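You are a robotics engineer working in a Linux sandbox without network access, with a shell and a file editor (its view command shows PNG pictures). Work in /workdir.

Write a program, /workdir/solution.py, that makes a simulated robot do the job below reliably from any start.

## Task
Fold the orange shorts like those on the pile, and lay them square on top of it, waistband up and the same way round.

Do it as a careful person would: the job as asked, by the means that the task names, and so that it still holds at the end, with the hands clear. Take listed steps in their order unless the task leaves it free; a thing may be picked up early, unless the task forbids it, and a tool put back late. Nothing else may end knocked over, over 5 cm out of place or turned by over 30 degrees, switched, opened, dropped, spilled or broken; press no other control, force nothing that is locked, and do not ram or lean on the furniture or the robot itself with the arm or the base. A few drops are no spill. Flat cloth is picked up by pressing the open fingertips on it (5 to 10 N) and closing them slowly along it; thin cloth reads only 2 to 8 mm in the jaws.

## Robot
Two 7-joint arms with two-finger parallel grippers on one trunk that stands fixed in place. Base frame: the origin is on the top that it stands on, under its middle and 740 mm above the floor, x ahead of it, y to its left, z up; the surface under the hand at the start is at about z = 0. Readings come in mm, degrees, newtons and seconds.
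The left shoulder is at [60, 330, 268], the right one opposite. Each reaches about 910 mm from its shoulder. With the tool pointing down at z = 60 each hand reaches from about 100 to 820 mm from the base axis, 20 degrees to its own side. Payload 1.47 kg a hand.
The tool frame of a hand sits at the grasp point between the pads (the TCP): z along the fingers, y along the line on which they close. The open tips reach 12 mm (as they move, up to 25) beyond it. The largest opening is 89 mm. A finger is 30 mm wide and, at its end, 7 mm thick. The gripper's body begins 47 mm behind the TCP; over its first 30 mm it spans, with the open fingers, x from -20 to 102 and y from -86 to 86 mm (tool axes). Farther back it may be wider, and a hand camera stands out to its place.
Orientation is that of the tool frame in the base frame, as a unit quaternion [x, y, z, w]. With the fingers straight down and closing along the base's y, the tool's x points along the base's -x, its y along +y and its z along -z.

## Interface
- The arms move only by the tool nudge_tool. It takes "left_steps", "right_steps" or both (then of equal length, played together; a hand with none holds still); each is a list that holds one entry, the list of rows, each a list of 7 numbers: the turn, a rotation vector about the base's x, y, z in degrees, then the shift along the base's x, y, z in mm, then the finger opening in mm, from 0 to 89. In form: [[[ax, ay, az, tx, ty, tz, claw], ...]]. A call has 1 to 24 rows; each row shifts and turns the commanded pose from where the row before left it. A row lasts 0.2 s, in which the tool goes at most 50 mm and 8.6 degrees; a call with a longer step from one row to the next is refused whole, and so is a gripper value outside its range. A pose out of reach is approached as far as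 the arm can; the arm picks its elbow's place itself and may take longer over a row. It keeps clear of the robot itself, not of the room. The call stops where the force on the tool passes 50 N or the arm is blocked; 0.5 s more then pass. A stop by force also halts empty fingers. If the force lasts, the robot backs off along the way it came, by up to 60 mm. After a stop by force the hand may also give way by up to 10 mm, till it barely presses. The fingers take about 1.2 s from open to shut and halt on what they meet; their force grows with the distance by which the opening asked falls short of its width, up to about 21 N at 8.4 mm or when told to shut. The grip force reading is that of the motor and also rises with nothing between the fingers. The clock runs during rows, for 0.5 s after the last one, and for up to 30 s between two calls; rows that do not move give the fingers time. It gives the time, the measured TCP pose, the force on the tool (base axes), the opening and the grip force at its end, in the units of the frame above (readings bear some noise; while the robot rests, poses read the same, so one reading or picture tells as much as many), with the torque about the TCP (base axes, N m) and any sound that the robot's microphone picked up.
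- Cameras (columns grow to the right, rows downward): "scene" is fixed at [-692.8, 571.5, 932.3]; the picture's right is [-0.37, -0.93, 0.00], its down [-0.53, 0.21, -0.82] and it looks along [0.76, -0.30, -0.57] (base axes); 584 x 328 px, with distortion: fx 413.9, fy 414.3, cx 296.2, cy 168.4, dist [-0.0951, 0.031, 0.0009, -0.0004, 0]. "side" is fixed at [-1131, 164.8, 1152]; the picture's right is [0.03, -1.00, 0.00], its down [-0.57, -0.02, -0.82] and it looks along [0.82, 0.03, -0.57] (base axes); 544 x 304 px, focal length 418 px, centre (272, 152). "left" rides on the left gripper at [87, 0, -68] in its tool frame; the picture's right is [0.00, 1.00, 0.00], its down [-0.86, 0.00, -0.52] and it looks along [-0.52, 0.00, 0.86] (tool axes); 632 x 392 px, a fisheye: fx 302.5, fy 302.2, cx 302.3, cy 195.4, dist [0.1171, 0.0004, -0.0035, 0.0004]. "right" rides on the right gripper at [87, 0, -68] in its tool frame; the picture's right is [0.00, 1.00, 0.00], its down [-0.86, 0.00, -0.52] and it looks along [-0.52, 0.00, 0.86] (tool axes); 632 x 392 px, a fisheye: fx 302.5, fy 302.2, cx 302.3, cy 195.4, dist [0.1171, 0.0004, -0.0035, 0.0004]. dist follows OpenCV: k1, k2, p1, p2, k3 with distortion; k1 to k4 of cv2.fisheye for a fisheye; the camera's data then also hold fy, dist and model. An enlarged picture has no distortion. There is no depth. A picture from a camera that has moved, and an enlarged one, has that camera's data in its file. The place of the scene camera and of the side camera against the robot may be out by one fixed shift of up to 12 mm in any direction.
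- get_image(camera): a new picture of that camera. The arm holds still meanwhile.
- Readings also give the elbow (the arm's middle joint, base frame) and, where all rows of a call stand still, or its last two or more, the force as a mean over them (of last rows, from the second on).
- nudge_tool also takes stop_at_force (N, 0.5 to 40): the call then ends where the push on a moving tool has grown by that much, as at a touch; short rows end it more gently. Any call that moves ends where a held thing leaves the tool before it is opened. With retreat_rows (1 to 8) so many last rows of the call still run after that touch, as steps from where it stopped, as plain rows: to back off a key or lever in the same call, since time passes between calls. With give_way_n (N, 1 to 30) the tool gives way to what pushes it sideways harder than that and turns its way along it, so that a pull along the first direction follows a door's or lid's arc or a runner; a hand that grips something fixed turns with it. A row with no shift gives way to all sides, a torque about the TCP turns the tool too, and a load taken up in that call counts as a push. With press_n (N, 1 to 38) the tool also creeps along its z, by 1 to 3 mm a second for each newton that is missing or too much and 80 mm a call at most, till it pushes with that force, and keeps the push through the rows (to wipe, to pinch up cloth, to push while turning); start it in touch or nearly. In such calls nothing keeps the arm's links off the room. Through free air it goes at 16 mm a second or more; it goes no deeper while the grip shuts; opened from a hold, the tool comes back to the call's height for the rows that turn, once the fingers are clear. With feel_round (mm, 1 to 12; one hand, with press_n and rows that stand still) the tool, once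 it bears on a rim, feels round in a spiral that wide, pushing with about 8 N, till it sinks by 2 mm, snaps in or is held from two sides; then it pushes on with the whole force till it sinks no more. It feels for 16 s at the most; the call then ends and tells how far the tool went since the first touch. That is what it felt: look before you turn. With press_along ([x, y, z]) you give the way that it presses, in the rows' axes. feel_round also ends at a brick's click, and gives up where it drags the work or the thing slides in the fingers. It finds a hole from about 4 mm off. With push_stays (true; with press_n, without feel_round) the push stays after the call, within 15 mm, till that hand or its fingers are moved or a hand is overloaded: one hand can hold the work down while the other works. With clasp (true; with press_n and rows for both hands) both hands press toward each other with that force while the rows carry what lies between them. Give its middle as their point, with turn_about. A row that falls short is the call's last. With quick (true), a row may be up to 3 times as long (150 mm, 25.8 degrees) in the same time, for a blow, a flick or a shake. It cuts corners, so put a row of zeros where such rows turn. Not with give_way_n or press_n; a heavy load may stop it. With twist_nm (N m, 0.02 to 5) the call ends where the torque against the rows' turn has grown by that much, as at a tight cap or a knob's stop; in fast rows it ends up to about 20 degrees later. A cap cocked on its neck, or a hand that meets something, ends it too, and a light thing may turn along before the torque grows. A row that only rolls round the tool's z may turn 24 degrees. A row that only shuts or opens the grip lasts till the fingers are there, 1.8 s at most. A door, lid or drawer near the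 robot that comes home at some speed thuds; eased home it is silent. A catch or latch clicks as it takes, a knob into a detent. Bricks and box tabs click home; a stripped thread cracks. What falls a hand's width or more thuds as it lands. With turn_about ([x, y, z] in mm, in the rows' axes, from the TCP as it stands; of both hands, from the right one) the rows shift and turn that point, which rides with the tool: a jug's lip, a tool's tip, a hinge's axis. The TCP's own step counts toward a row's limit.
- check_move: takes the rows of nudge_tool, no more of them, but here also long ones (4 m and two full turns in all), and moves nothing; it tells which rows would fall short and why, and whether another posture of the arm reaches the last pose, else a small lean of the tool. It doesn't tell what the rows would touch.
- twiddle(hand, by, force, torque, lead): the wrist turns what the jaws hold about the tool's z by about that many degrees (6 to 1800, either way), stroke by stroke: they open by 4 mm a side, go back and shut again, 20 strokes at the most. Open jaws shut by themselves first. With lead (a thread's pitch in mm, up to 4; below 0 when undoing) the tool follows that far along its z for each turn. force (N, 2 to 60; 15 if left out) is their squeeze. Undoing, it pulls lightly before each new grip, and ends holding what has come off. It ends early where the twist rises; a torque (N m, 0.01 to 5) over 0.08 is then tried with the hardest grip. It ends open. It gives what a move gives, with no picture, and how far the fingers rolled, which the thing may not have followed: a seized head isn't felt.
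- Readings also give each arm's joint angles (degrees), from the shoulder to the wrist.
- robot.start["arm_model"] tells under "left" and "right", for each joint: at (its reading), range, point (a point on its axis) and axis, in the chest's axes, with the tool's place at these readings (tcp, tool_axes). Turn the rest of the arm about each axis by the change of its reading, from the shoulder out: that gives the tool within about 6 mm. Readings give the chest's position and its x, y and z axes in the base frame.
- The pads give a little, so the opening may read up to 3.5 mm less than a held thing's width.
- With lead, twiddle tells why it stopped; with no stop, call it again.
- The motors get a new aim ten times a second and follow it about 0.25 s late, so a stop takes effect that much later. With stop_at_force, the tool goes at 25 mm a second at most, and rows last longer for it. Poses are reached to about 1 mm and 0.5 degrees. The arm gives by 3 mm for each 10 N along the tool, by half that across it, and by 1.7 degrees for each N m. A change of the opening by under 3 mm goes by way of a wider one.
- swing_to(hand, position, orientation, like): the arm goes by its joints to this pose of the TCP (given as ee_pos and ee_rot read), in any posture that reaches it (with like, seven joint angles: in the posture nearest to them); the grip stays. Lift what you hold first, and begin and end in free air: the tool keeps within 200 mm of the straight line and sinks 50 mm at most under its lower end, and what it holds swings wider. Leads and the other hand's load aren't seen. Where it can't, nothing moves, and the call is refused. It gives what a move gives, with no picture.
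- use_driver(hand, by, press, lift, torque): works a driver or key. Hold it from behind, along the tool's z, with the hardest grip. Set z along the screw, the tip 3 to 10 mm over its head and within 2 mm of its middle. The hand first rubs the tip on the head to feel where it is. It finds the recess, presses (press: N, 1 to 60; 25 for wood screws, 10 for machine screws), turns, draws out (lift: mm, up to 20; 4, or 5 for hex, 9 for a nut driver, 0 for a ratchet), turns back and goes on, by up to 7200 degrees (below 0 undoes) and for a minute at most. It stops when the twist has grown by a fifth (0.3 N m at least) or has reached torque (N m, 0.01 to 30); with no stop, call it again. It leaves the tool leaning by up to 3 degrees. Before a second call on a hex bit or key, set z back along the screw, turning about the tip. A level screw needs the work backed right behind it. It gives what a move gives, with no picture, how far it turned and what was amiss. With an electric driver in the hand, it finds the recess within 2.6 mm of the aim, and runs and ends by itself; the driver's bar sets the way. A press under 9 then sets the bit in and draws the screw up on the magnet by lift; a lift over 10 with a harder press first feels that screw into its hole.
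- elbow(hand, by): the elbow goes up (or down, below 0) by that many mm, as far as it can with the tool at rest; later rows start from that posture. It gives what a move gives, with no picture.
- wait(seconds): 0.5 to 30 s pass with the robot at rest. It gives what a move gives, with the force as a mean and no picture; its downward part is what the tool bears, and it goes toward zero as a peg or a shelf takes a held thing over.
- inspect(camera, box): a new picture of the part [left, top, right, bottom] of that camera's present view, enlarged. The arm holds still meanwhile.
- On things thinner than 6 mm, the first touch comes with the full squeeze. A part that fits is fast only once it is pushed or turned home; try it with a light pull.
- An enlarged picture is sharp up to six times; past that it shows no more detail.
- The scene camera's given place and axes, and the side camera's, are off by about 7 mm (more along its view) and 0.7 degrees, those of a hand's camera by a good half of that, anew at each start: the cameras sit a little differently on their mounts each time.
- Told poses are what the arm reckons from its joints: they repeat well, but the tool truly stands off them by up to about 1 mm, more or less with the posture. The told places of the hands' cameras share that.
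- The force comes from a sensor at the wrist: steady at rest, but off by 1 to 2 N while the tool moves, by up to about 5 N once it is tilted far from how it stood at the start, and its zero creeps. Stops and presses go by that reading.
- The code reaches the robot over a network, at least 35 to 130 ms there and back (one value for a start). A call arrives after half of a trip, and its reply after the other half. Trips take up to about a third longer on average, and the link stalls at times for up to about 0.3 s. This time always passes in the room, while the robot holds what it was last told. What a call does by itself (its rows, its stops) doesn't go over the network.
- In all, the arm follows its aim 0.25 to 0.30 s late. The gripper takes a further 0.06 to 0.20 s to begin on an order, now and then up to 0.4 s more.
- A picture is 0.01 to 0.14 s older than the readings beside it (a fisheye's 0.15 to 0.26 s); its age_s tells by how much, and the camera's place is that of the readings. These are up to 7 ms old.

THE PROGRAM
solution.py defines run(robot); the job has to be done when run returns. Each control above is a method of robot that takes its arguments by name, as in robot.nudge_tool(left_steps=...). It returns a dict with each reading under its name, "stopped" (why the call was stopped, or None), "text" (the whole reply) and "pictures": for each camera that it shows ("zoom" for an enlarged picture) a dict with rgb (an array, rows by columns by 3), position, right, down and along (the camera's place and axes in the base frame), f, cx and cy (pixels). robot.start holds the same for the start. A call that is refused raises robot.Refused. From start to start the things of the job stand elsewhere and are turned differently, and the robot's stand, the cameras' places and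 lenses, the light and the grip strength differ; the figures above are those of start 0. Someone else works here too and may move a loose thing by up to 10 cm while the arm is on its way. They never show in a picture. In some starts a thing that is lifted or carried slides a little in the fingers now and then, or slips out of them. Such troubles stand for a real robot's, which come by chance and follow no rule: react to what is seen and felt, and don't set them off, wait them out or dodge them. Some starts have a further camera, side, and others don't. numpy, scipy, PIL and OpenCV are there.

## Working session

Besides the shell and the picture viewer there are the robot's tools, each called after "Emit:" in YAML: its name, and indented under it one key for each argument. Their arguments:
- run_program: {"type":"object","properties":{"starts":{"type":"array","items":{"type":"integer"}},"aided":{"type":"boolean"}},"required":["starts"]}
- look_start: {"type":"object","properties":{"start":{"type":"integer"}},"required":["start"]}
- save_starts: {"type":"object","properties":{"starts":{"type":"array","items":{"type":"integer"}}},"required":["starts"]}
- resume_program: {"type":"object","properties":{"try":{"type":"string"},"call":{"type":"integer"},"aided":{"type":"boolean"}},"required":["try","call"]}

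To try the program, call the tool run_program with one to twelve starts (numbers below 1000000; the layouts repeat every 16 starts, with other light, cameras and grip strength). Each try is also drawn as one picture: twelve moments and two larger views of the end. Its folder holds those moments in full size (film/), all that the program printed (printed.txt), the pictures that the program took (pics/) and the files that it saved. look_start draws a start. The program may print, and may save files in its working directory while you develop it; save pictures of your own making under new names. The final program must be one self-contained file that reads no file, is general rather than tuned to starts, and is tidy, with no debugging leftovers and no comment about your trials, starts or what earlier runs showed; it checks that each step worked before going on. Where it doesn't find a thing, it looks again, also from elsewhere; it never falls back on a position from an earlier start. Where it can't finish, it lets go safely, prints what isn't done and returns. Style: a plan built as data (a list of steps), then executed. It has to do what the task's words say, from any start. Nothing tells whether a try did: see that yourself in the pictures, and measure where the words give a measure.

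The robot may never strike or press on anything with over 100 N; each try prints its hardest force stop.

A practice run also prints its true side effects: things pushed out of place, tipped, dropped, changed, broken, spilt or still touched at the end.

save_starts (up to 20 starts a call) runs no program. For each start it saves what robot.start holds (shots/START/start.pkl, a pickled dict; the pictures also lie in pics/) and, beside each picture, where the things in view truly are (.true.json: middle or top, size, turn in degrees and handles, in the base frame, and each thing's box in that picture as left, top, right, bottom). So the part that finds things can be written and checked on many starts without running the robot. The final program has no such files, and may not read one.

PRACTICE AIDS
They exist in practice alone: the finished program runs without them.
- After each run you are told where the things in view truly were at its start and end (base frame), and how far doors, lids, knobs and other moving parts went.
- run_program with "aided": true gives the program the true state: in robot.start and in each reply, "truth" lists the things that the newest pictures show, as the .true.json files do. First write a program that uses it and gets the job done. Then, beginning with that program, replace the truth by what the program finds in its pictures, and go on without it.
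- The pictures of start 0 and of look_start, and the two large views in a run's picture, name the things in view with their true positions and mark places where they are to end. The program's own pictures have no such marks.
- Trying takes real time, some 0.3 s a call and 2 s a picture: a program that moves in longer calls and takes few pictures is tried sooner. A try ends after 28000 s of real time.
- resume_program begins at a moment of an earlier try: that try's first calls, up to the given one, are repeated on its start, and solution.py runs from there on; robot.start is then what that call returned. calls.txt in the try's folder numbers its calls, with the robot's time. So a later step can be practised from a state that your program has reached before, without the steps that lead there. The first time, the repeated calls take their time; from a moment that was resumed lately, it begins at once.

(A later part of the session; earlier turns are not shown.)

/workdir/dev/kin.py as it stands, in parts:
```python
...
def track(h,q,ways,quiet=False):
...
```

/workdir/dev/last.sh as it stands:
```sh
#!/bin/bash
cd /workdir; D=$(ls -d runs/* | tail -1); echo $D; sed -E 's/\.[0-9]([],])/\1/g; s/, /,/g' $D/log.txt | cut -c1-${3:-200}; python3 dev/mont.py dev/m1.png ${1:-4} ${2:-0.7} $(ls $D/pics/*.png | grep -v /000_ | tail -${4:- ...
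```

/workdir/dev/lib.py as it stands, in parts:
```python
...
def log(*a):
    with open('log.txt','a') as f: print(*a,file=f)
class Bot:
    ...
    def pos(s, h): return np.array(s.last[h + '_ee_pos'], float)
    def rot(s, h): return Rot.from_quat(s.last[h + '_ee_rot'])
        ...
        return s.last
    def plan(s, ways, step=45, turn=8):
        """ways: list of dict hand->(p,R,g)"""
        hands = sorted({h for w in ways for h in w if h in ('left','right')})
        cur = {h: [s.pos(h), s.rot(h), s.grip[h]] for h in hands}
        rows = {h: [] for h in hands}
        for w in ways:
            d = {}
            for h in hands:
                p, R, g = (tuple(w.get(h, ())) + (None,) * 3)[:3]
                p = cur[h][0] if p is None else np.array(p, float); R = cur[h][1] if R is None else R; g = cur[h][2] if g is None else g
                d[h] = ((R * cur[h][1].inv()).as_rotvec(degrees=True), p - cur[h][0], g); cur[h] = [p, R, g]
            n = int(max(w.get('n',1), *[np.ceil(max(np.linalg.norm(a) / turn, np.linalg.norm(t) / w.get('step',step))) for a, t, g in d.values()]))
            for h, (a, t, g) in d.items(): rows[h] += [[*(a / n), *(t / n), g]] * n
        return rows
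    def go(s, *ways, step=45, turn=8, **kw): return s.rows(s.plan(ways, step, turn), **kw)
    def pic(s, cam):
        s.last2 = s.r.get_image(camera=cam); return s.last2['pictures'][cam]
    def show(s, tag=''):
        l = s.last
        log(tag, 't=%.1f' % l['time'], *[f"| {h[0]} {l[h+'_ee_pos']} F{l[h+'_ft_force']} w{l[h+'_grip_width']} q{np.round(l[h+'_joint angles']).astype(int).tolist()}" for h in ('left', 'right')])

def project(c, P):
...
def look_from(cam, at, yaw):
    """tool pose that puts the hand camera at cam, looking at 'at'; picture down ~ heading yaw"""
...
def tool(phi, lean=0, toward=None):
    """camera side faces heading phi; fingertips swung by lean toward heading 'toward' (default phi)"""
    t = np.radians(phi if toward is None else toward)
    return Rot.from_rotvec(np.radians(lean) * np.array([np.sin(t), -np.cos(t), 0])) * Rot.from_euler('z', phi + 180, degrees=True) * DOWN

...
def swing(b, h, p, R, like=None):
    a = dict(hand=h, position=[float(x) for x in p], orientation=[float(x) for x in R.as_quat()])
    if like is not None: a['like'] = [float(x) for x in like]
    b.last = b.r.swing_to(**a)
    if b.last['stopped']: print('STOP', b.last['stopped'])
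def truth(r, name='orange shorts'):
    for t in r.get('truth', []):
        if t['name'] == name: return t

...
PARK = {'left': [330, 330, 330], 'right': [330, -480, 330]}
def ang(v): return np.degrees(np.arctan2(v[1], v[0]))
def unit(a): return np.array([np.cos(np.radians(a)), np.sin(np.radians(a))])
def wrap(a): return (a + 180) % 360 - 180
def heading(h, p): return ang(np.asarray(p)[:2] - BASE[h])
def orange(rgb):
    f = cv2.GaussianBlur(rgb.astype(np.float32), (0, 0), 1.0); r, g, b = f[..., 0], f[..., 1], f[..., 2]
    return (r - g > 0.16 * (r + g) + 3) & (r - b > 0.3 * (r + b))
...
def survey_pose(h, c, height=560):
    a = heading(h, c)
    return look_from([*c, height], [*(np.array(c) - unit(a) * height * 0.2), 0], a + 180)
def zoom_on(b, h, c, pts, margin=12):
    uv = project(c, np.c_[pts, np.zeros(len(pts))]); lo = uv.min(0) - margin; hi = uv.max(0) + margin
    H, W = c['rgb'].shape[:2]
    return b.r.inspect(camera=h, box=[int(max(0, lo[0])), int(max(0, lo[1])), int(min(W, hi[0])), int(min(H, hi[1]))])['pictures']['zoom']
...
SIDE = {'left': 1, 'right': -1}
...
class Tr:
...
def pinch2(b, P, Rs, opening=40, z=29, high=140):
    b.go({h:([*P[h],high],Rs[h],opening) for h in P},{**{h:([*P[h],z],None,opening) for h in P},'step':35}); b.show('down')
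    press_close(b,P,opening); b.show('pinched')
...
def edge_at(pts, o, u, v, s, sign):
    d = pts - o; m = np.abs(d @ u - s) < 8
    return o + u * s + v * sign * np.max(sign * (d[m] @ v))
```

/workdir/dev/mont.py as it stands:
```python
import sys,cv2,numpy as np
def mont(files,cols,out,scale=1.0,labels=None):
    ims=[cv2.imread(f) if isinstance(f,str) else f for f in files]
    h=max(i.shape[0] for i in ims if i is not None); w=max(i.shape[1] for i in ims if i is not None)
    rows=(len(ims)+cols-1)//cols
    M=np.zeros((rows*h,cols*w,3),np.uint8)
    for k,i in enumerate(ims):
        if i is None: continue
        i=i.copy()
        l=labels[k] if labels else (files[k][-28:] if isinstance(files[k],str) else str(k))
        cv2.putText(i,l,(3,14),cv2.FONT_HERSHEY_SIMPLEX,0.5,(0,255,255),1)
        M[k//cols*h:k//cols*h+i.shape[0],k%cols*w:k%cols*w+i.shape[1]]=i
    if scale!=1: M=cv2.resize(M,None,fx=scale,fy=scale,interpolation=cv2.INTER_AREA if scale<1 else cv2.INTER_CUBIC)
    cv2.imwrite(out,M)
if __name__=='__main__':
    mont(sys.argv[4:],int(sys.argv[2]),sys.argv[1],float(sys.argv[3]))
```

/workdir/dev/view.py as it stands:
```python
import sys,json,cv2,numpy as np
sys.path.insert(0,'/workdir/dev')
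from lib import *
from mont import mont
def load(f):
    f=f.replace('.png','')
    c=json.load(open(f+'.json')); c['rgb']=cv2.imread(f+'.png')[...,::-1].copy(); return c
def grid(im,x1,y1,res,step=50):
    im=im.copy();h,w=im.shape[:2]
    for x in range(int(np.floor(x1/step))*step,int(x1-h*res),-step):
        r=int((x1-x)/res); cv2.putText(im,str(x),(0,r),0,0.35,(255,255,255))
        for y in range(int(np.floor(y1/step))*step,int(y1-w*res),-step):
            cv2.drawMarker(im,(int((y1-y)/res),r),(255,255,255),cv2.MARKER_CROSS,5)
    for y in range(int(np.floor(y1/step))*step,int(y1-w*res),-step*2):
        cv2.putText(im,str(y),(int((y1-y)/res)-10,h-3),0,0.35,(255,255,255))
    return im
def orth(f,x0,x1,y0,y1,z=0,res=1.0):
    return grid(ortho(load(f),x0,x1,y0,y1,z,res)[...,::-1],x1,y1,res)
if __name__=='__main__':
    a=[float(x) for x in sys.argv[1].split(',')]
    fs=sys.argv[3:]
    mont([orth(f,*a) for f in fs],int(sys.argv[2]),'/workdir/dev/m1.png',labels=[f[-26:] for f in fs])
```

```bash
cd /workdir; cat > dev/see.py <<'E'

class Plan:
    """A picture redrawn as a map of the level plane at height z."""
    def __init__(s, pic, centre, half, z, res=1.0):
        s.top = np.asarray(centre, float)[:2] + half; s.res = res; n = int(2 * half / res)
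        xy = s.xy(np.stack(np.mgrid[:n, :n], -1))
        uv = project(pic, np.concatenate([xy, np.full((n, n, 1), z)], -1)).astype(np.float32)
        s.rgb = cv2.remap(np.ascontiguousarray(pic['rgb']), uv[..., 0], uv[..., 1], cv2.INTER_CUBIC)
        H, W = pic['rgb'].shape[:2]
        s.seen = (uv[..., 0] > 1) & (uv[..., 0] < W - 2) & (uv[..., 1] > 1) & (uv[..., 1] < H - 2)
    def xy(s, rc): return s.top - np.asarray(rc, float) * s.res
    def rc(s, xy): return (s.top - np.asarray(xy, float)) / s.res
    def patch(s, near, least=6000):
        m = cv2.morphologyEx(orange(s.rgb).astype(np.uint8), cv2.MORPH_OPEN, np.ones((3, 3)))
        n, lab, st, ce = cv2.connectedComponentsWithStats(m)
        ks = [k for k in range(1, n) if st[k, 4] * s.res ** 2 > least]
        if not ks: return None
        k = min(ks, key=lambda k: np.linalg.norm(s.xy(ce[k][::-1]) - near))
        return ndimage.binary_fill_holes(lab == k)
    def points(s, mask): return s.xy(np.argwhere(mask))
    def rim(s, mask):
        c = max(cv2.findContours(mask.astype(np.uint8), cv2.RETR_EXTERNAL, cv2.CHAIN_APPROX_NONE)[0], key=len)
        return s.xy(c[:, 0, ::-1])
def perp(u): return np.array([-u[1], u[0]])
HALF = np.array([(0, 0), (0, 130), (30, 130), (60, 146), (100, 165), (140, 178), (190, 188), (250, 200), (315, 205), (322, 42), (230, 24), (200, 8), (196, 0)], float)
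PATTERN = np.r_[HALF, HALF[-2:0:-1] * [1, -1]]
def fit_pattern(pts, res):
    from scipy.optimize import minimize
    mid = pts.mean(0); n = 240; k = 3.0
    def cell(p): return (p - mid) / k + n / 2
    m = np.zeros((n, n), np.float32); c = np.clip(np.rint(cell(pts)).astype(int), 0, n - 1); m[c[:, 1], c[:, 0]] = 1
    def iou(o, a):
        t = np.zeros((n, n), np.uint8); u = unit(a)
        cv2.fillPoly(t, [np.rint(cell(o + PATTERN @ np.array([u, perp(u)])) * 16).astype(np.int32)], 255, cv2.LINE_AA, 4)
        t = t / 255.; return (t * m).sum() / np.maximum(t, m).sum()
    a = max(range(0, 360, 8), key=lambda a: iou(mid - unit(a) * 167, a))
    r = minimize(lambda x: -iou(mid + x[:2] - unit(x[2]) * 167, x[2]), [0, 0, a], method='Nelder-Mead', options=dict(initial_simplex=np.r_[[[0, 0, a]], np.diag([10, 10, 5]) + [0, 0, a]], xatol=.3, fatol=1e-3))
    return mid + r.x[:2] - unit(r.x[2]) * 167, unit(r.x[2]), -r.fun
def fit_line(p):
    keep = np.ones(len(p), bool)
    for _ in range(4):
        c = p[keep].mean(0); d = np.linalg.svd(p[keep] - c, full_matrices=False)[2][0]
        e = np.abs((p - c) @ perp(d)); keep = e < max(1.0, 2 * np.median(e))
    return c, d
def flat_frame(pts, o, u):
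    """refine waist middle and axis from waist corners and crotch"""
    v = perp(u); d = pts - o; U, V = d @ u, d @ v
    W = [pts[np.argmax(s * V - 1.6 * U)] for s in (1, -1)]
    o2 = (W[0] + W[1]) / 2
    return W, o2
def survey(b, h, at, z=6, height=560, also={}, grip=45):
    b.go({h: (*survey_pose(h, at, height), grip), **also}); c = b.pic(h)
    p = Plan(c, at, 450, z, 2.0); m = p.patch(at)
    if m is None: return None, None
    pts = p.points(m); c = zoom_on(b, h, c, pts); mid = (pts.min(0) + pts.max(0)) / 2
    p = Plan(c, mid, np.ptp(pts, axis=0).max() / 2 + 25, z, 0.8)
    return p, p.patch(mid)
E
cat > dev/e3.py <<'E'
def run(robot):
    b = Bot(robot); T=Tr(b)
    p,m=survey(b,'right',[400,-150]); pts=p.points(m); o,u,q=fit_pattern(pts,p.res); v=perp(u); log('fit',o,ang(u),q); T('flat')
    S=(('left',65),('right',265)); IN={'left':33,'right':33}
    P={h:edge_at(pts,o,u,v,s,-1)+v*3 for h,s in S}; Q={h:edge_at(pts,o,u,v,s,1)-v*IN[h] for h,s in S}; log(P,Q)
    b.go({'right':look_from([200,-510,420],[200,-510,0],0)}); b.show(); c=b.pic('right'); zoom_on(b,'right',c,np.array([[-40,-660],[240,-660],[-40,-390],[240,-390]]))
    b.go({'right':([380,-380,300],tool(ang(u)))})
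    pinch2(b,P,{'left':tool(ang(u)),'right':tool(ang(u))}); T('pinch')
    ways=[]
    for a in (30,60,90,120,150,180):
        f=(1-np.cos(np.radians(a)))/2
        ways.append({h:([*(P[h]+(Q[h]-P[h])*f),38+np.sin(np.radians(a))*np.linalg.norm(Q[h]-P[h])*.42],) for h in SIDE})
    b.go(*ways,step=35); b.show()
    b.go({h:(None,None,40) for h in SIDE},{h:([*(Q[h]+v*10),80],) for h in SIDE},{h:([*(Q[h]),200],) for h in SIDE})
    p,m=survey(b,'right',o+u*160+v*90,10,480,{'left':(PARK['left'],tool(90))}); T('folded'); pts=p.points(m); rim=p.rim(m)
    d=rim-o; c,u2=fit_line(rim[(d@u>10)&(d@u<170)&(d@v<40)]); u2*=np.sign(u2@u); v2=perp(u2)
    d=pts-c; k=np.abs(d@v2-75)<15; o2=c+u2*(d[k]@u2).min(); log('half',o2,ang(u2),((pts-o2)@u2).max(),((pts-o2)@v2).max())
    G=75; g=o2+v2*G+u2*3
    pinch2(b,{'right':g},{'right':tool(ang(v2))},z=34); T('pinch')
    b.go({'right':([*(g+u2*100),250],)},{'right':([*(g+u2*150),400],)},step=35); b.show()
    P0=np.array([203.,-428]); U=unit(176.5); V=perp(U); H=45
    def at(s,z,lean=0,gr=None):
        R=tool(ang(V),lean,ang(U)); return {'right':(np.r_[P0+U*s+V*G,H+z]-R.apply([0,0,25]),R,gr)}
    b.go({'right':([380,-330,430],tool(-30))},{**at(30,350),'left':look_from([470,-230,240],[130,-500,140],50)},step=35); b.show()
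    def shots(tag):
        b.show(tag); robot.inspect(camera='left',box=[190,50,440,300]); robot.inspect(camera='side',box=[400,60,520,250]); b.last2=b.r.get_image(camera='left') if 0 else b.last2
    shots('hang')
    b.go(at(50,297),at(130,235),at(215,170),step=25); shots('legs')
    b.go(at(150,155,5),at(90,120,15),at(45,65,25),at(23,8,30),step=25); shots('down')
    b.go(at(23,8,30,35),at(0,50,30),at(-40,200,20)); shots('free')
    b.go({'right':look_from([200,-510,420],[200,-510,0],0)}); b.show(); c=b.pic('right'); T('end'); zoom_on(b,'right',c,np.array([[-40,-660],[240,-660],[-40,-390],[240,-390]])); log(truth(b.last2))
E
cat > dev/mk.sh <<'E'
#!/bin/bash
cd /workdir; cat dev/lib.py dev/see.py $1 > solution.py
E
dev/mk.sh dev/e3.py; python3 - <<E
import sys,time; sys.path.insert(0,'dev')
from view import load
from solution import *
c=load('runs/010_start0/pics/059_zoom'); t=time.time(); p=Plan(c,[410,-160],270,6,.8); m=p.patch([400,-150]); print(fit_pattern(p.points(m),.8),time.time()-t)
from kin import *
track('left',[0,-30,0,127,0,85,90],[('l',*look_from([470,-230,240],[130,-500,140],50))])
track('right',[0,-30,0,127,0,85,0],[('s',*survey_pose('right',[400,-150])),('l',*look_from([200,-510,420],[200,-510,0],0)),('x',[380,-380,300],tool(-35))])
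E
```

```text
(array([262.57553686, -44.36241401]), array([ 0.82739075, -0.5616267 ]), np.float64(0.9658600049366466)) 0.23369240760803223
l l          err  281 marg   0 q [64, 73, -74, 88, 99, 160, 175] elbow [230, 97, 341] wrist [573, 138, 278]
r s          err    0 marg  55 q [13, -41, 8, 118, 8, 83, -8] elbow [-90, -356, 524] wrist [207, -241, 673]
r l          err    0 marg  32 q [74, -76, -51, 116, -37, 144, -143] elbow [24, -608, 369] wrist [315, -555, 560]
r x          err   31 marg   0 q [168, -111, 1, 108, -18, 178, -175] elbow [346, -392, 211] wrist [439, -417, 549]
```

```bash
cd /workdir; python3 - <<'E'
s=open('dev/lib.py').read()
a=s.index('    def plan(s, ways'); b=s.index('    def go(s')
s=s[:a]+'''    def plan(s, ways, step=45, turn=8):
        hands = sorted({h for w in ways for h in w if h in ('left','right')})
        cur = {h: (s.pos(h), s.rot(h), s.grip[h]) for h in hands}
        rows = {h: [] for h in hands}
        for w in ways:
            goal = {h: [c if n is None else n for c, n in zip(cur[h], tuple(w.get(h, ())) + (None,) * 3)] for h in hands}
            n = w.get('n', 1)
            while True:
                part = {h: glide(h, cur[h], goal[h], n) for h in hands}
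                over = max(max(np.linalg.norm(r[:3]) / turn, np.linalg.norm(r[3:6]) / w.get('step', step)) for v in part.values() for r in v)
                if over <= 1: break
                n = int(np.ceil(n * over))
            for h in hands: rows[h] += part[h]
            cur = goal
        return rows
'''+s[b:]
s+='''
def split(R):
    z = R.apply([0, 0, 1]); k = np.cross([0, 0, -1], z)
    tilt = k / (np.linalg.norm(k) + 1e-12) * np.arccos(np.clip(-z[2], -1, 1))
    return ang((Rot.from_rotvec(-tilt) * R).apply([1, 0, 0])), tilt
def glide(h, a, b, n):
    (p0, R0, _), (p1, R1, g) = a, b; p0, p1 = np.asarray(p0, float), np.asarray(p1, float)
    (f0, t0), (f1, t1) = split(R0), split(R1)
    f0, f1 = (heading(h, p) + wrap(f - heading(h, p)) for f, p in ((f0, p0), (f1, p1)))
    Rs = [Rot.from_rotvec(t0 + (t1 - t0) * i / n) * tool(f0 + (f1 - f0) * i / n) for i in range(n + 1)]
    return [np.r_[(B * A.inv()).as_rotvec(degrees=True), (p1 - p0) / n, g] for A, B in zip(Rs, Rs[1:])]
def swing2(b, h, p, R):
    a = heading(h, p); swing(b, h, p, R, [-SIDE[h] * a, -20, 0, 120, 0, 80, SIDE[h] * wrap(split(R)[0] - a)])
'''
open('dev/lib.py','w').write(s)
s=open('dev/e3.py').read()
s=s.replace("b.go({'right':look_from([200,-510,420],[200,-510,0],0)})","swing2(b,'right',*look_from([190,-510,430],[190,-510,0],10))")
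s=s.replace("b.go({'right':([380,-380,300],tool(ang(u)))})","swing2(b,'right',[380,-380,300],tool(ang(u)))")
s=s.replace("look_from([470,-230,240],[130,-500,140],50)","([400,-190,230],tool(55,55,-125),89)")
s=s.replace("robot.inspect(camera='left',box=[190,50,440,300]); robot.inspect(camera='side',box=[400,60,520,250]); b.last2=b.r.get_image(camera='left') if 0 else b.last2","robot.inspect(camera='left',box=[130,0,470,340]); robot.inspect(camera='side',box=[390,90,530,230])")
open('dev/e3.py','w').write(s)
E
dev/mk.sh dev/e3.py; python3 - <<E
import sys,time; sys.path.insert(0,'dev')
from kin import *
track('left',[0,-30,0,127,0,85,90],[('l',[400,-190,230],tool(55,55,-125))])
p,R=look_from([190,-510,430],[190,-510,0],10); print(p,split(R),heading('right',p))
print(np.round(glide('right',([300,-300,300],tool(30),0),(p,R,0),3),1))
E
```

```text
l l          err    0 marg  54 q [26, 27, 18, 96, 54, 64, 69] elbow [213, 238, 506] wrist [449, 3, 394]
[ 228.71821764 -503.17293358  326.81428981] (np.float64(-170.0), array([-0.09434912,  0.53508047,  0.        ])) -45.74650068893297
[[ -7.5   8.  -66.5 -23.8 -67.7   8.9   0. ]
 [-19.2   5.9 -64.3 -23.8 -67.7   8.9   0. ]
 [-30.4   4.  -60.  -23.8 -67.7   8.9   0. ]]
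```

Emit:
resume_program:
  try: "runs/010_start0"
  call: 43
  aided: true

```text
start 0: the program ran to its end; ended at 165 s after 33 calls; force stops 0; side effects: none; picture: runs/011_start0/film.png
truly, at the start (base frame, mm): orange shorts middle [103.0, 160.0, 27.0], its own corners (two of the hem, then the upper outer ends) [[103.0, 207.0, 2.0], [101.0, 107.0, 1.0], [94.0, 103.0, 32.0], [47.0, 115.0, 2.0]], the middle of its top edge [113.0, 78.0, 28.0], 27% lying open; blue plug middle [499.0, 581.0, 7.0], turned -90.0 degrees; blue t-shirt middle [340.0, 260.0, 29.0], its own corners (two of the hem, then the upper outer ends) [[442.0, 212.0, 2.0], [343.0, 324.0, 1.0], [343.0, 303.0, 20.0], [376.0, 181.0, 1.0]], the middle of its top edge [272.0, 283.0, 5.0], 21% lying open
truly, at the end (base frame, mm): orange shorts middle [113.0, -490.0, 58.0], its own corners (two of the hem, then the upper outer ends) [[273.0, -421.0, 9.0], [127.0, -586.0, 47.0], [175.0, -554.0, 69.0], [41.0, -597.0, 70.0]], the middle of its top edge [105.0, -538.0, 55.0], 38% lying open; folded orange shorts middle [121.0, -509.0, 38.0], turned -89.0 degrees; folded orange shorts middle [113.0, -520.0, 22.0], turned -88.0 degrees; folded orange shorts middle [117.0, -513.0, 7.0], turned -90.0 degrees; blue t-shirt middle [326.0, -627.0, 28.0], its own corners (two of the hem, then the upper outer ends) [[348.0, -545.0, 2.0], [425.0, -710.0, 9.0], [302.0, -684.0, 1.0], [309.0, -600.0, 1.0]], the middle of its top edge [306.0, -692.0, 3.0], 20% lying open
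```

```bash
cd /workdir; dev/last.sh 5 0.6 220 20
```

```text
runs/011_start0
fit [261.49851311 -43.87406634] -34.17983440266039 0.9659463879575326
### flat sim 106.8 real 4 [[636,-45,12],[414,-389,13],[187,-152,11],[335,62,15]] [261,-44,3] 0.94
{'left': array([ 231.13975995,-204.28058629]),'right': array([ 366.3225731,-361.2179339])} {'left': array([381.44262447, 17.05088754]),'right': array([578.89409192,-48.19151418])}
 t=110.4 | l [330,329,330] F[0,0,-0] w39.9 q[24,-43,-15,135,-11,87,103] | r [228,-503,326] F[-0,-0,0] w44.7 q[-55,-30,22,128,-12,102,132]
down t=118.2 | l [231,-205,29] F[-0,-0,-0] w39.9 q[66,33,7,106,-5,41,42] | r [367,-360,28] F[-0,-0,0] w39.6 q[-19,-4,14,162,2,22,27]
pinched t=125.4 | l [232,-206,29] F[0,0,7] w5.1 q[66,33,6,106,-6,40,42] | r [368,-360,27] F[0,1,6] w2.7 q[-19,-3,14,162,2,22,27]
### pinch sim 125.4 real 67 [[636,-45,12],[414,-389,13],[187,-152,11],[335,62,15]] [261,-44,3] 0.94
 t=129.8 | l [381,17,36] F[-0,-0,5] w3.3 q[44,16,0,133,0,31,10] | r [577,-47,35] F[-0,0,2] w2.7 q[8,40,25,98,-21,48,76]
### folded sim 137.7 real 132 [[634,-44,11],[624,-65,29],[333,50,28],[328,52,9]] [264,-44,19] 0.49
half [257.38631377 -50.86414532] -35.93080531909236 312.621473569709 222.24642610962462
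down t=140.7 | l [329,329,330] F[-0,0,-0] w40.5 q[9,-41,-6,135,-4,87,94] | r [303,8,33] F[-0,-0,0] w39.6 q[13,15,39,139,-19,30,14]
pinched t=143.4 | l [329,329,330] F[-0,0,-0] w40.5 q[9,-41,-6,135,-4,87,94] | r [305,10,32] F[-1,1,9] w6.0 q[14,16,38,139,-20,30,15]
### pinch sim 143.4 real 151 [[634,-44,11],[624,-65,29],[333,50,28],[328,52,9]] [264,-44,19] 0.49
 t=146.4 | l [329,329,330] F[-0,0,0] w40.5 q[9,-41,-6,135,-4,87,94] | r [424,-82,396] F[-0,0,-1] w2.7 q[0,-7,31,96,4,90,-23]
 t=153.8 | l [399,-189,230] F[0,0,0] w88.8 q[33,26,9,96,57,66,68] | r [168,-501,419] F[-0,0,-0] w2.4 q[-47,-49,-5,123,-4,105,43]
hang t=153.8 | l [399,-189,230] F[0,0,0] w88.8 q[33,26,9,96,57,66,68] | r [168,-501,419] F[-0,0,-0] w2.4 q[-47,-49,-5,123,-4,105,43]
legs t=157.2 | l [400,-189,229] F[0,0,-0] w88.8 q[33,26,9,96,58,66,67] | r [-16,-489,240] F[0,0,0] w2.4 q[-60,-81,-31,157,-31,101,22]
down t=160.4 | l [400,-189,229] F[0,0,0] w88.8 q[33,26,9,96,58,66,67] | r [188,-502,75] F[-1,0,3] w3.3 q[-42,-12,4,158,-18,61,68]
free t=162.6 | l [400,-189,229] F[0,0,0] w88.8 q[33,26,9,96,58,66,67] | r [246,-505,268] F[-1,-0,0] w35.1 q[-38,-30,4,137,-9,90,60]
 t=164.9 | l [400,-189,229] F[0,0,0] w88.8 q[33,26,9,96,58,66,67] | r [229,-503,327] F[-1,-0,0] w35.1 q[-54,-30,22,128,-12,102,132]
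### end sim 164.9 real 262 [[273,-421,9],[127,-586,47],[175,-554,69],[41,-597,70]] [105,-538,55] 0.38
{'name': 'orange shorts','centre': [113,-490,58],'corners': [[10,-570,60],[127,-602,67],[278,-427,18],[151,-357,10]],'top_z': 116,'own_corners': [[273,-421,9],[127,-586,47],[175,-554,69],[41,-597,70]],'lies_open': 0.38,'
```

View /workdir/dev/m1.png

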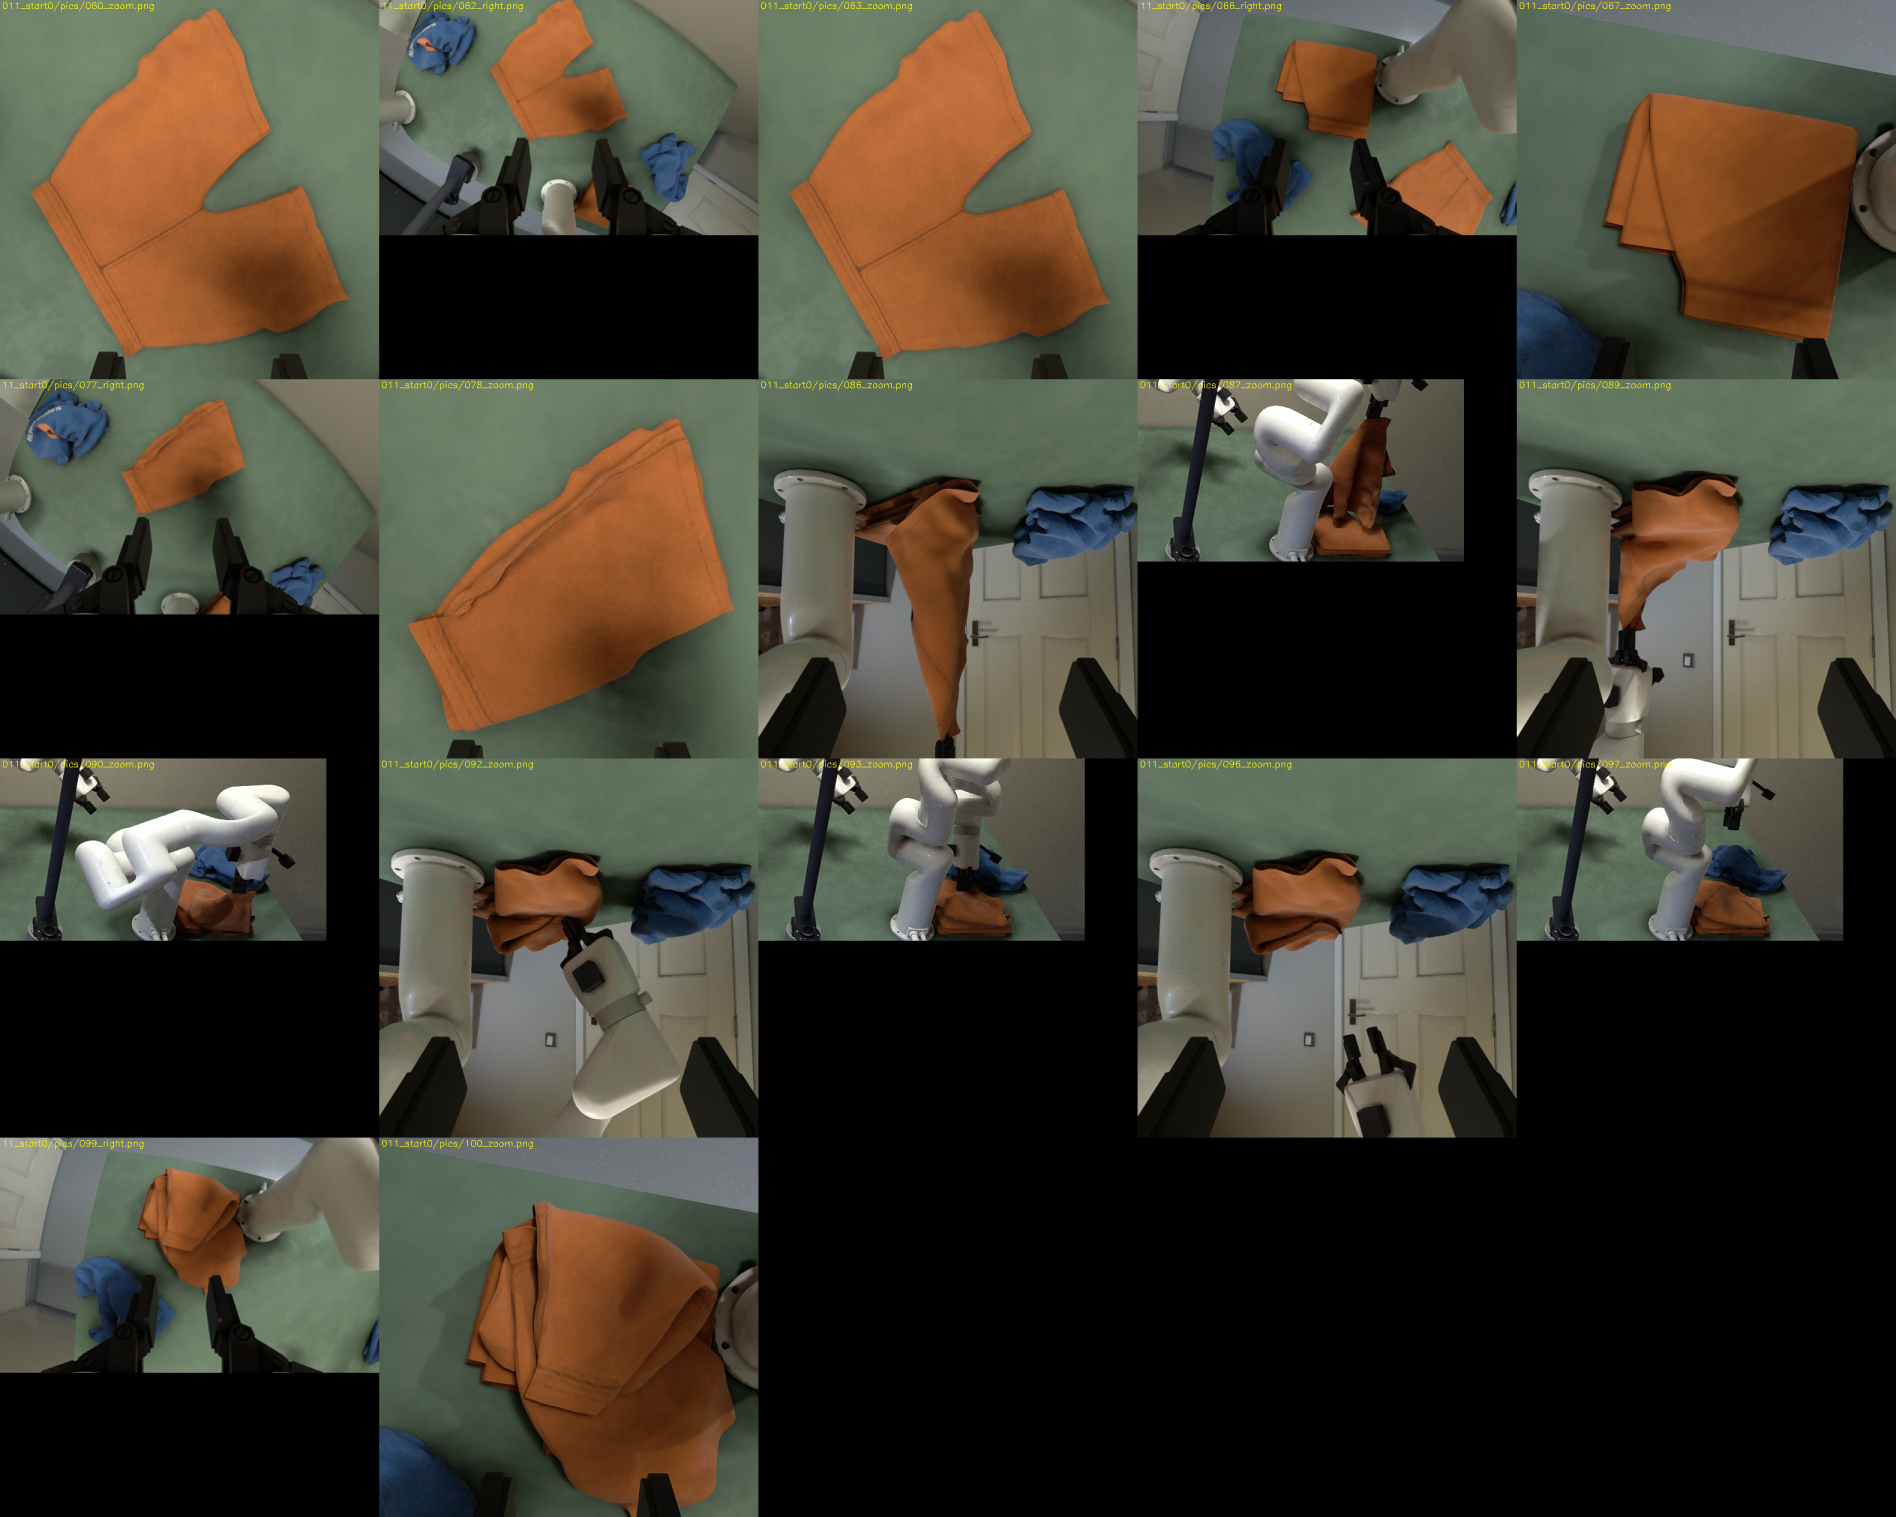

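```bash
cd /workdir; python3 dev/mont.py dev/m1.png 2 1.4 runs/011_start0/pics/{078_zoom,087_zoom}.png; tail -36 runs/011_start0/calls.txt | tr '\n' ';'
```

```text
41 105.8 s nudge_tool;42 105.8 s get_image;43 106.0 s inspect;44 106.8 s nudge_tool;45 106.9 s get_image;46 107.0 s inspect;47 110.4 s swing_to;48 110.5 s get_image;49 110.6 s inspect;50 113.6 s swing_to;51 118.2 s nudge_tool;52 125.4 s nudge_tool;53 129.8 s nudge_tool;54 133.0 s nudge_tool;55 137.7 s nudge_tool;56 137.7 s get_image;57 137.8 s inspect;58 140.7 s nudge_tool;59 143.4 s nudge_tool;60 146.4 s nudge_tool;61 152.6 s nudge_tool;62 153.8 s nudge_tool;63 153.9 s inspect;64 154.0 s inspect;65 157.2 s nudge_tool;66 157.3 s inspect;67 157.3 s inspect;68 160.4 s nudge_tool;69 160.4 s inspect;70 160.5 s inspect;71 162.6 s nudge_tool;72 162.6 s inspect;73 162.7 s inspect;74 164.9 s swing_to;75 165.0 s get_image;76 165.0 s inspect;
```

View /workdir/dev/m1.png

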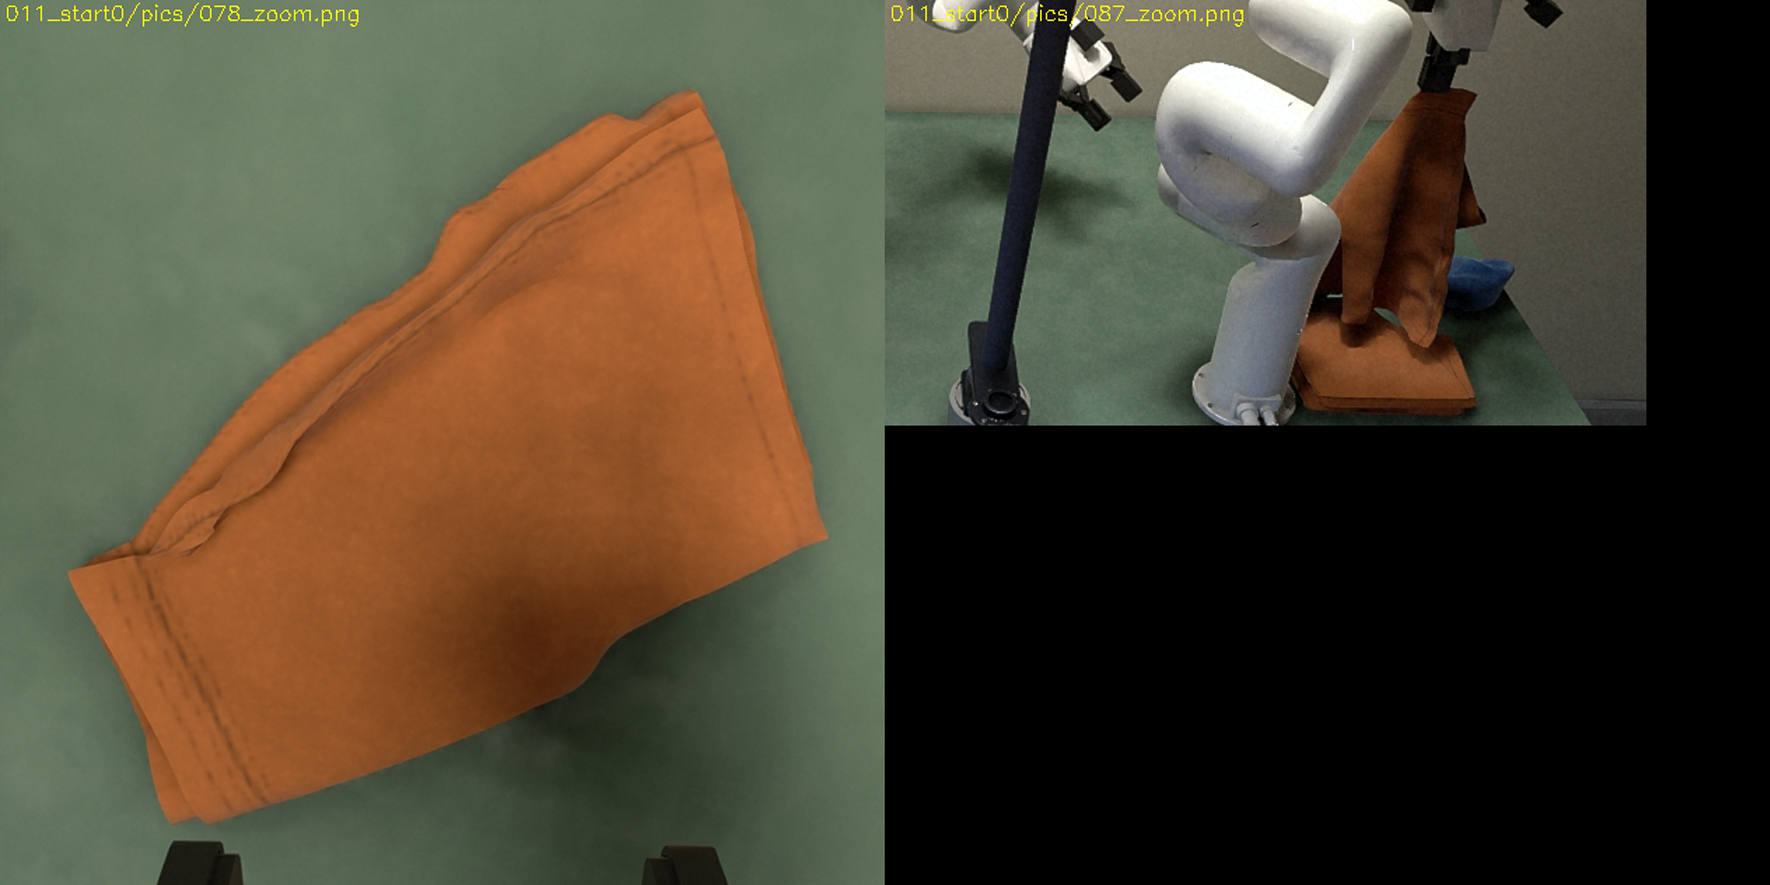

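```bash
cd /workdir; cat > dev/e4.py <<'E'
def run(robot):
    b = Bot(robot); T=Tr(b)
    o2=np.array([257.4,-50.9]); u2=unit(-35.9); v2=perp(u2)
    G=75; g=o2+v2*G+u2*24; OP=66
    def own(): robot.inspect(camera='right',box=[182,120,422,360])
    b.go({'right':([*g,140],tool(ang(v2)),OP)},{'right':([*g,34],),'step':35}); b.show('down'); own()
    b.rows({'right':[[0]*6+[OP]]*2+[[0]*6+[OP*f] for f in (.85,.7,.55)]},press_n=7); b.show('half'); own()
    b.rows({'right':[[0]*6+[OP*f] for f in (.4,.25,0)]},press_n=7); b.show('pinched'); own()
    b.go({'right':([*(g+u2*10),90],)},step=25); b.show(); own()
    b.go({'right':([*(g+u2*100),250],)},{'right':([*(g+u2*150),400],),'left':([330,300,250],tool(90,65,-75),89)},step=35); b.show(); own(); b.pic('left'); T('hang')
    P0=np.array([203.,-428]); U=unit(176.5); V=perp(U); H=45
    def at(s,z,lean=0,gr=None):
        R=tool(ang(V),lean,ang(U)); return {'right':(np.r_[P0+U*s+V*G,H+z]-R.apply([0,0,25]),R,gr)}
    b.go({'right':([380,-330,430],tool(-30))},{**at(30,330),'left':([400,-190,230],tool(55,55,-125),89)},step=35); b.show()
    def shots(tag):
        b.show(tag); robot.inspect(camera='left',box=[130,0,470,340]); robot.inspect(camera='side',box=[390,90,530,230])
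    shots('hang')
    b.go(at(50,275),at(130,215),at(215,150),step=25); shots('legs')
    b.go(at(150,135,5),at(95,100,15),at(60,55,25),at(40,8,30),step=25); shots('down')
    b.go(at(40,8,30,50),at(15,50,30),at(-40,200,20)); shots('free')
    swing2(b,'right',*look_from([190,-510,430],[190,-510,0],10)); c=b.pic('right'); T('end'); zoom_on(b,'right',c,np.array([[-40,-660],[240,-660],[-40,-390],[240,-390]])); log(truth(b.last2))
E
dev/mk.sh dev/e4.py
```

```text
(no output)
```

Emit:
resume_program:
  try: "runs/011_start0"
  call: 57
  aided: true

```text
start 0: the program ran to its end; ended at 170 s after 27 calls; force stops 0; side effects: none; picture: runs/012_start0/film.png
truly, at the start (base frame, mm): orange shorts middle [103.0, 160.0, 27.0], its own corners (two of the hem, then the upper outer ends) [[103.0, 207.0, 2.0], [101.0, 107.0, 1.0], [94.0, 103.0, 32.0], [47.0, 115.0, 2.0]], the middle of its top edge [113.0, 78.0, 28.0], 27% lying open; blue plug middle [499.0, 581.0, 7.0], turned -90.0 degrees; blue t-shirt middle [340.0, 260.0, 29.0], its own corners (two of the hem, then the upper outer ends) [[442.0, 212.0, 2.0], [343.0, 324.0, 1.0], [343.0, 303.0, 20.0], [376.0, 181.0, 1.0]], the middle of its top edge [272.0, 283.0, 5.0], 21% lying open
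truly, at the end (base frame, mm): orange shorts middle [112.0, -502.0, 68.0], its own corners (two of the hem, then the upper outer ends) [[135.0, -562.0, 47.0], [100.0, -540.0, 49.0], [186.0, -550.0, 81.0], [167.0, -540.0, 76.0]], the middle of its top edge [192.0, -442.0, 48.0], 22% lying open; folded orange shorts middle [121.0, -509.0, 38.0], turned -89.0 degrees; folded orange shorts middle [113.0, -520.0, 22.0], turned -88.0 degrees; folded orange shorts middle [117.0, -513.0, 7.0], turned -90.0 degrees; blue t-shirt middle [326.0, -627.0, 28.0], its own corners (two of the hem, then the upper outer ends) [[348.0, -545.0, 2.0], [425.0, -710.0, 9.0], [302.0, -684.0, 1.0], [309.0, -600.0, 1.0]], the middle of its top edge [306.0, -692.0, 3.0], 20% lying open
```

```bash
cd /workdir; dev/last.sh 4 0.65 220 16
```

```text
runs/012_start0
down t=140.8 | l [329,329,330] F[-0,0,-0] w40.5 q[9,-41,-6,135,-4,87,94] | r [320,-3,34] F[0,0,0] w65.7 q[12,15,38,139,-18,30,11]
half t=143.9 | l [329,329,330] F[-0,0,-0] w40.5 q[9,-41,-6,135,-4,87,94] | r [323,-3,28] F[1,-1,7] w36.3 q[13,16,36,139,-20,29,12]
pinched t=146.4 | l [329,329,330] F[-0,0,-0] w40.5 q[9,-41,-6,135,-4,87,94] | r [322,-2,29] F[-0,-0,8] w14.4 q[13,16,37,139,-19,29,11]
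 t=147.7 | l [329,329,330] F[-0,-0,0] w40.5 q[9,-41,-6,135,-4,87,94] | r [327,-10,87] F[0,0,-0] w14.1 q[7,5,43,139,-5,38,0]
 t=151.4 | l [329,299,249] F[0,0,0] w88.8 q[17,-51,-54,161,28,67,56] | r [442,-93,399] F[-0,0,-1] w14.1 q[0,-4,30,93,2,91,-24]
### hang sim 151.4 real 99 [[479,-49,64],[499,-80,82],[452,-42,396],[438,-49,383]] [382,-110,380] 0.11
 t=159.0 | l [400,-188,229] F[0,0,0] w88.8 q[65,29,-32,94,73,79,62] | r [167,-500,400] F[-0,0,-0] w7.2 q[-47,-50,-5,127,-4,103,43]
hang t=159.0 | l [400,-188,229] F[0,0,0] w88.8 q[65,29,-32,94,73,79,62] | r [167,-500,400] F[-0,0,-0] w7.2 q[-47,-50,-5,127,-4,103,43]
legs t=162.2 | l [400,-188,230] F[0,0,0] w88.8 q[65,29,-32,95,73,79,62] | r [-15,-490,220] F[0,0,-0] w7.2 q[-62,-82,-33,161,-33,99,21]
down t=165.3 | l [400,-188,230] F[0,0,0] w88.8 q[65,29,-32,95,73,79,62] | r [171,-500,76] F[-3,0,9] w8.1 q[-40,-15,1,161,-20,61,68]
free t=167.5 | l [400,-188,230] F[0,0,0] w88.8 q[65,29,-32,94,73,79,62] | r [246,-506,267] F[-0,-0,0] w49.5 q[-36,-30,2,137,-9,90,60]
### end sim 169.9 real 216 [[135,-562,47],[100,-540,49],[186,-550,81],[167,-540,76]] [192,-442,48] 0.22
{'name': 'orange shorts','centre': [112,-502,68],'corners': [[41,-548,82],[165,-590,67],[194,-441,56],[68,-429,56]],'top_z': 114,'own_corners': [[135,-562,47],[100,-540,49],[186,-550,81],[167,-540,76]],'lies_open': 0.22,
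```

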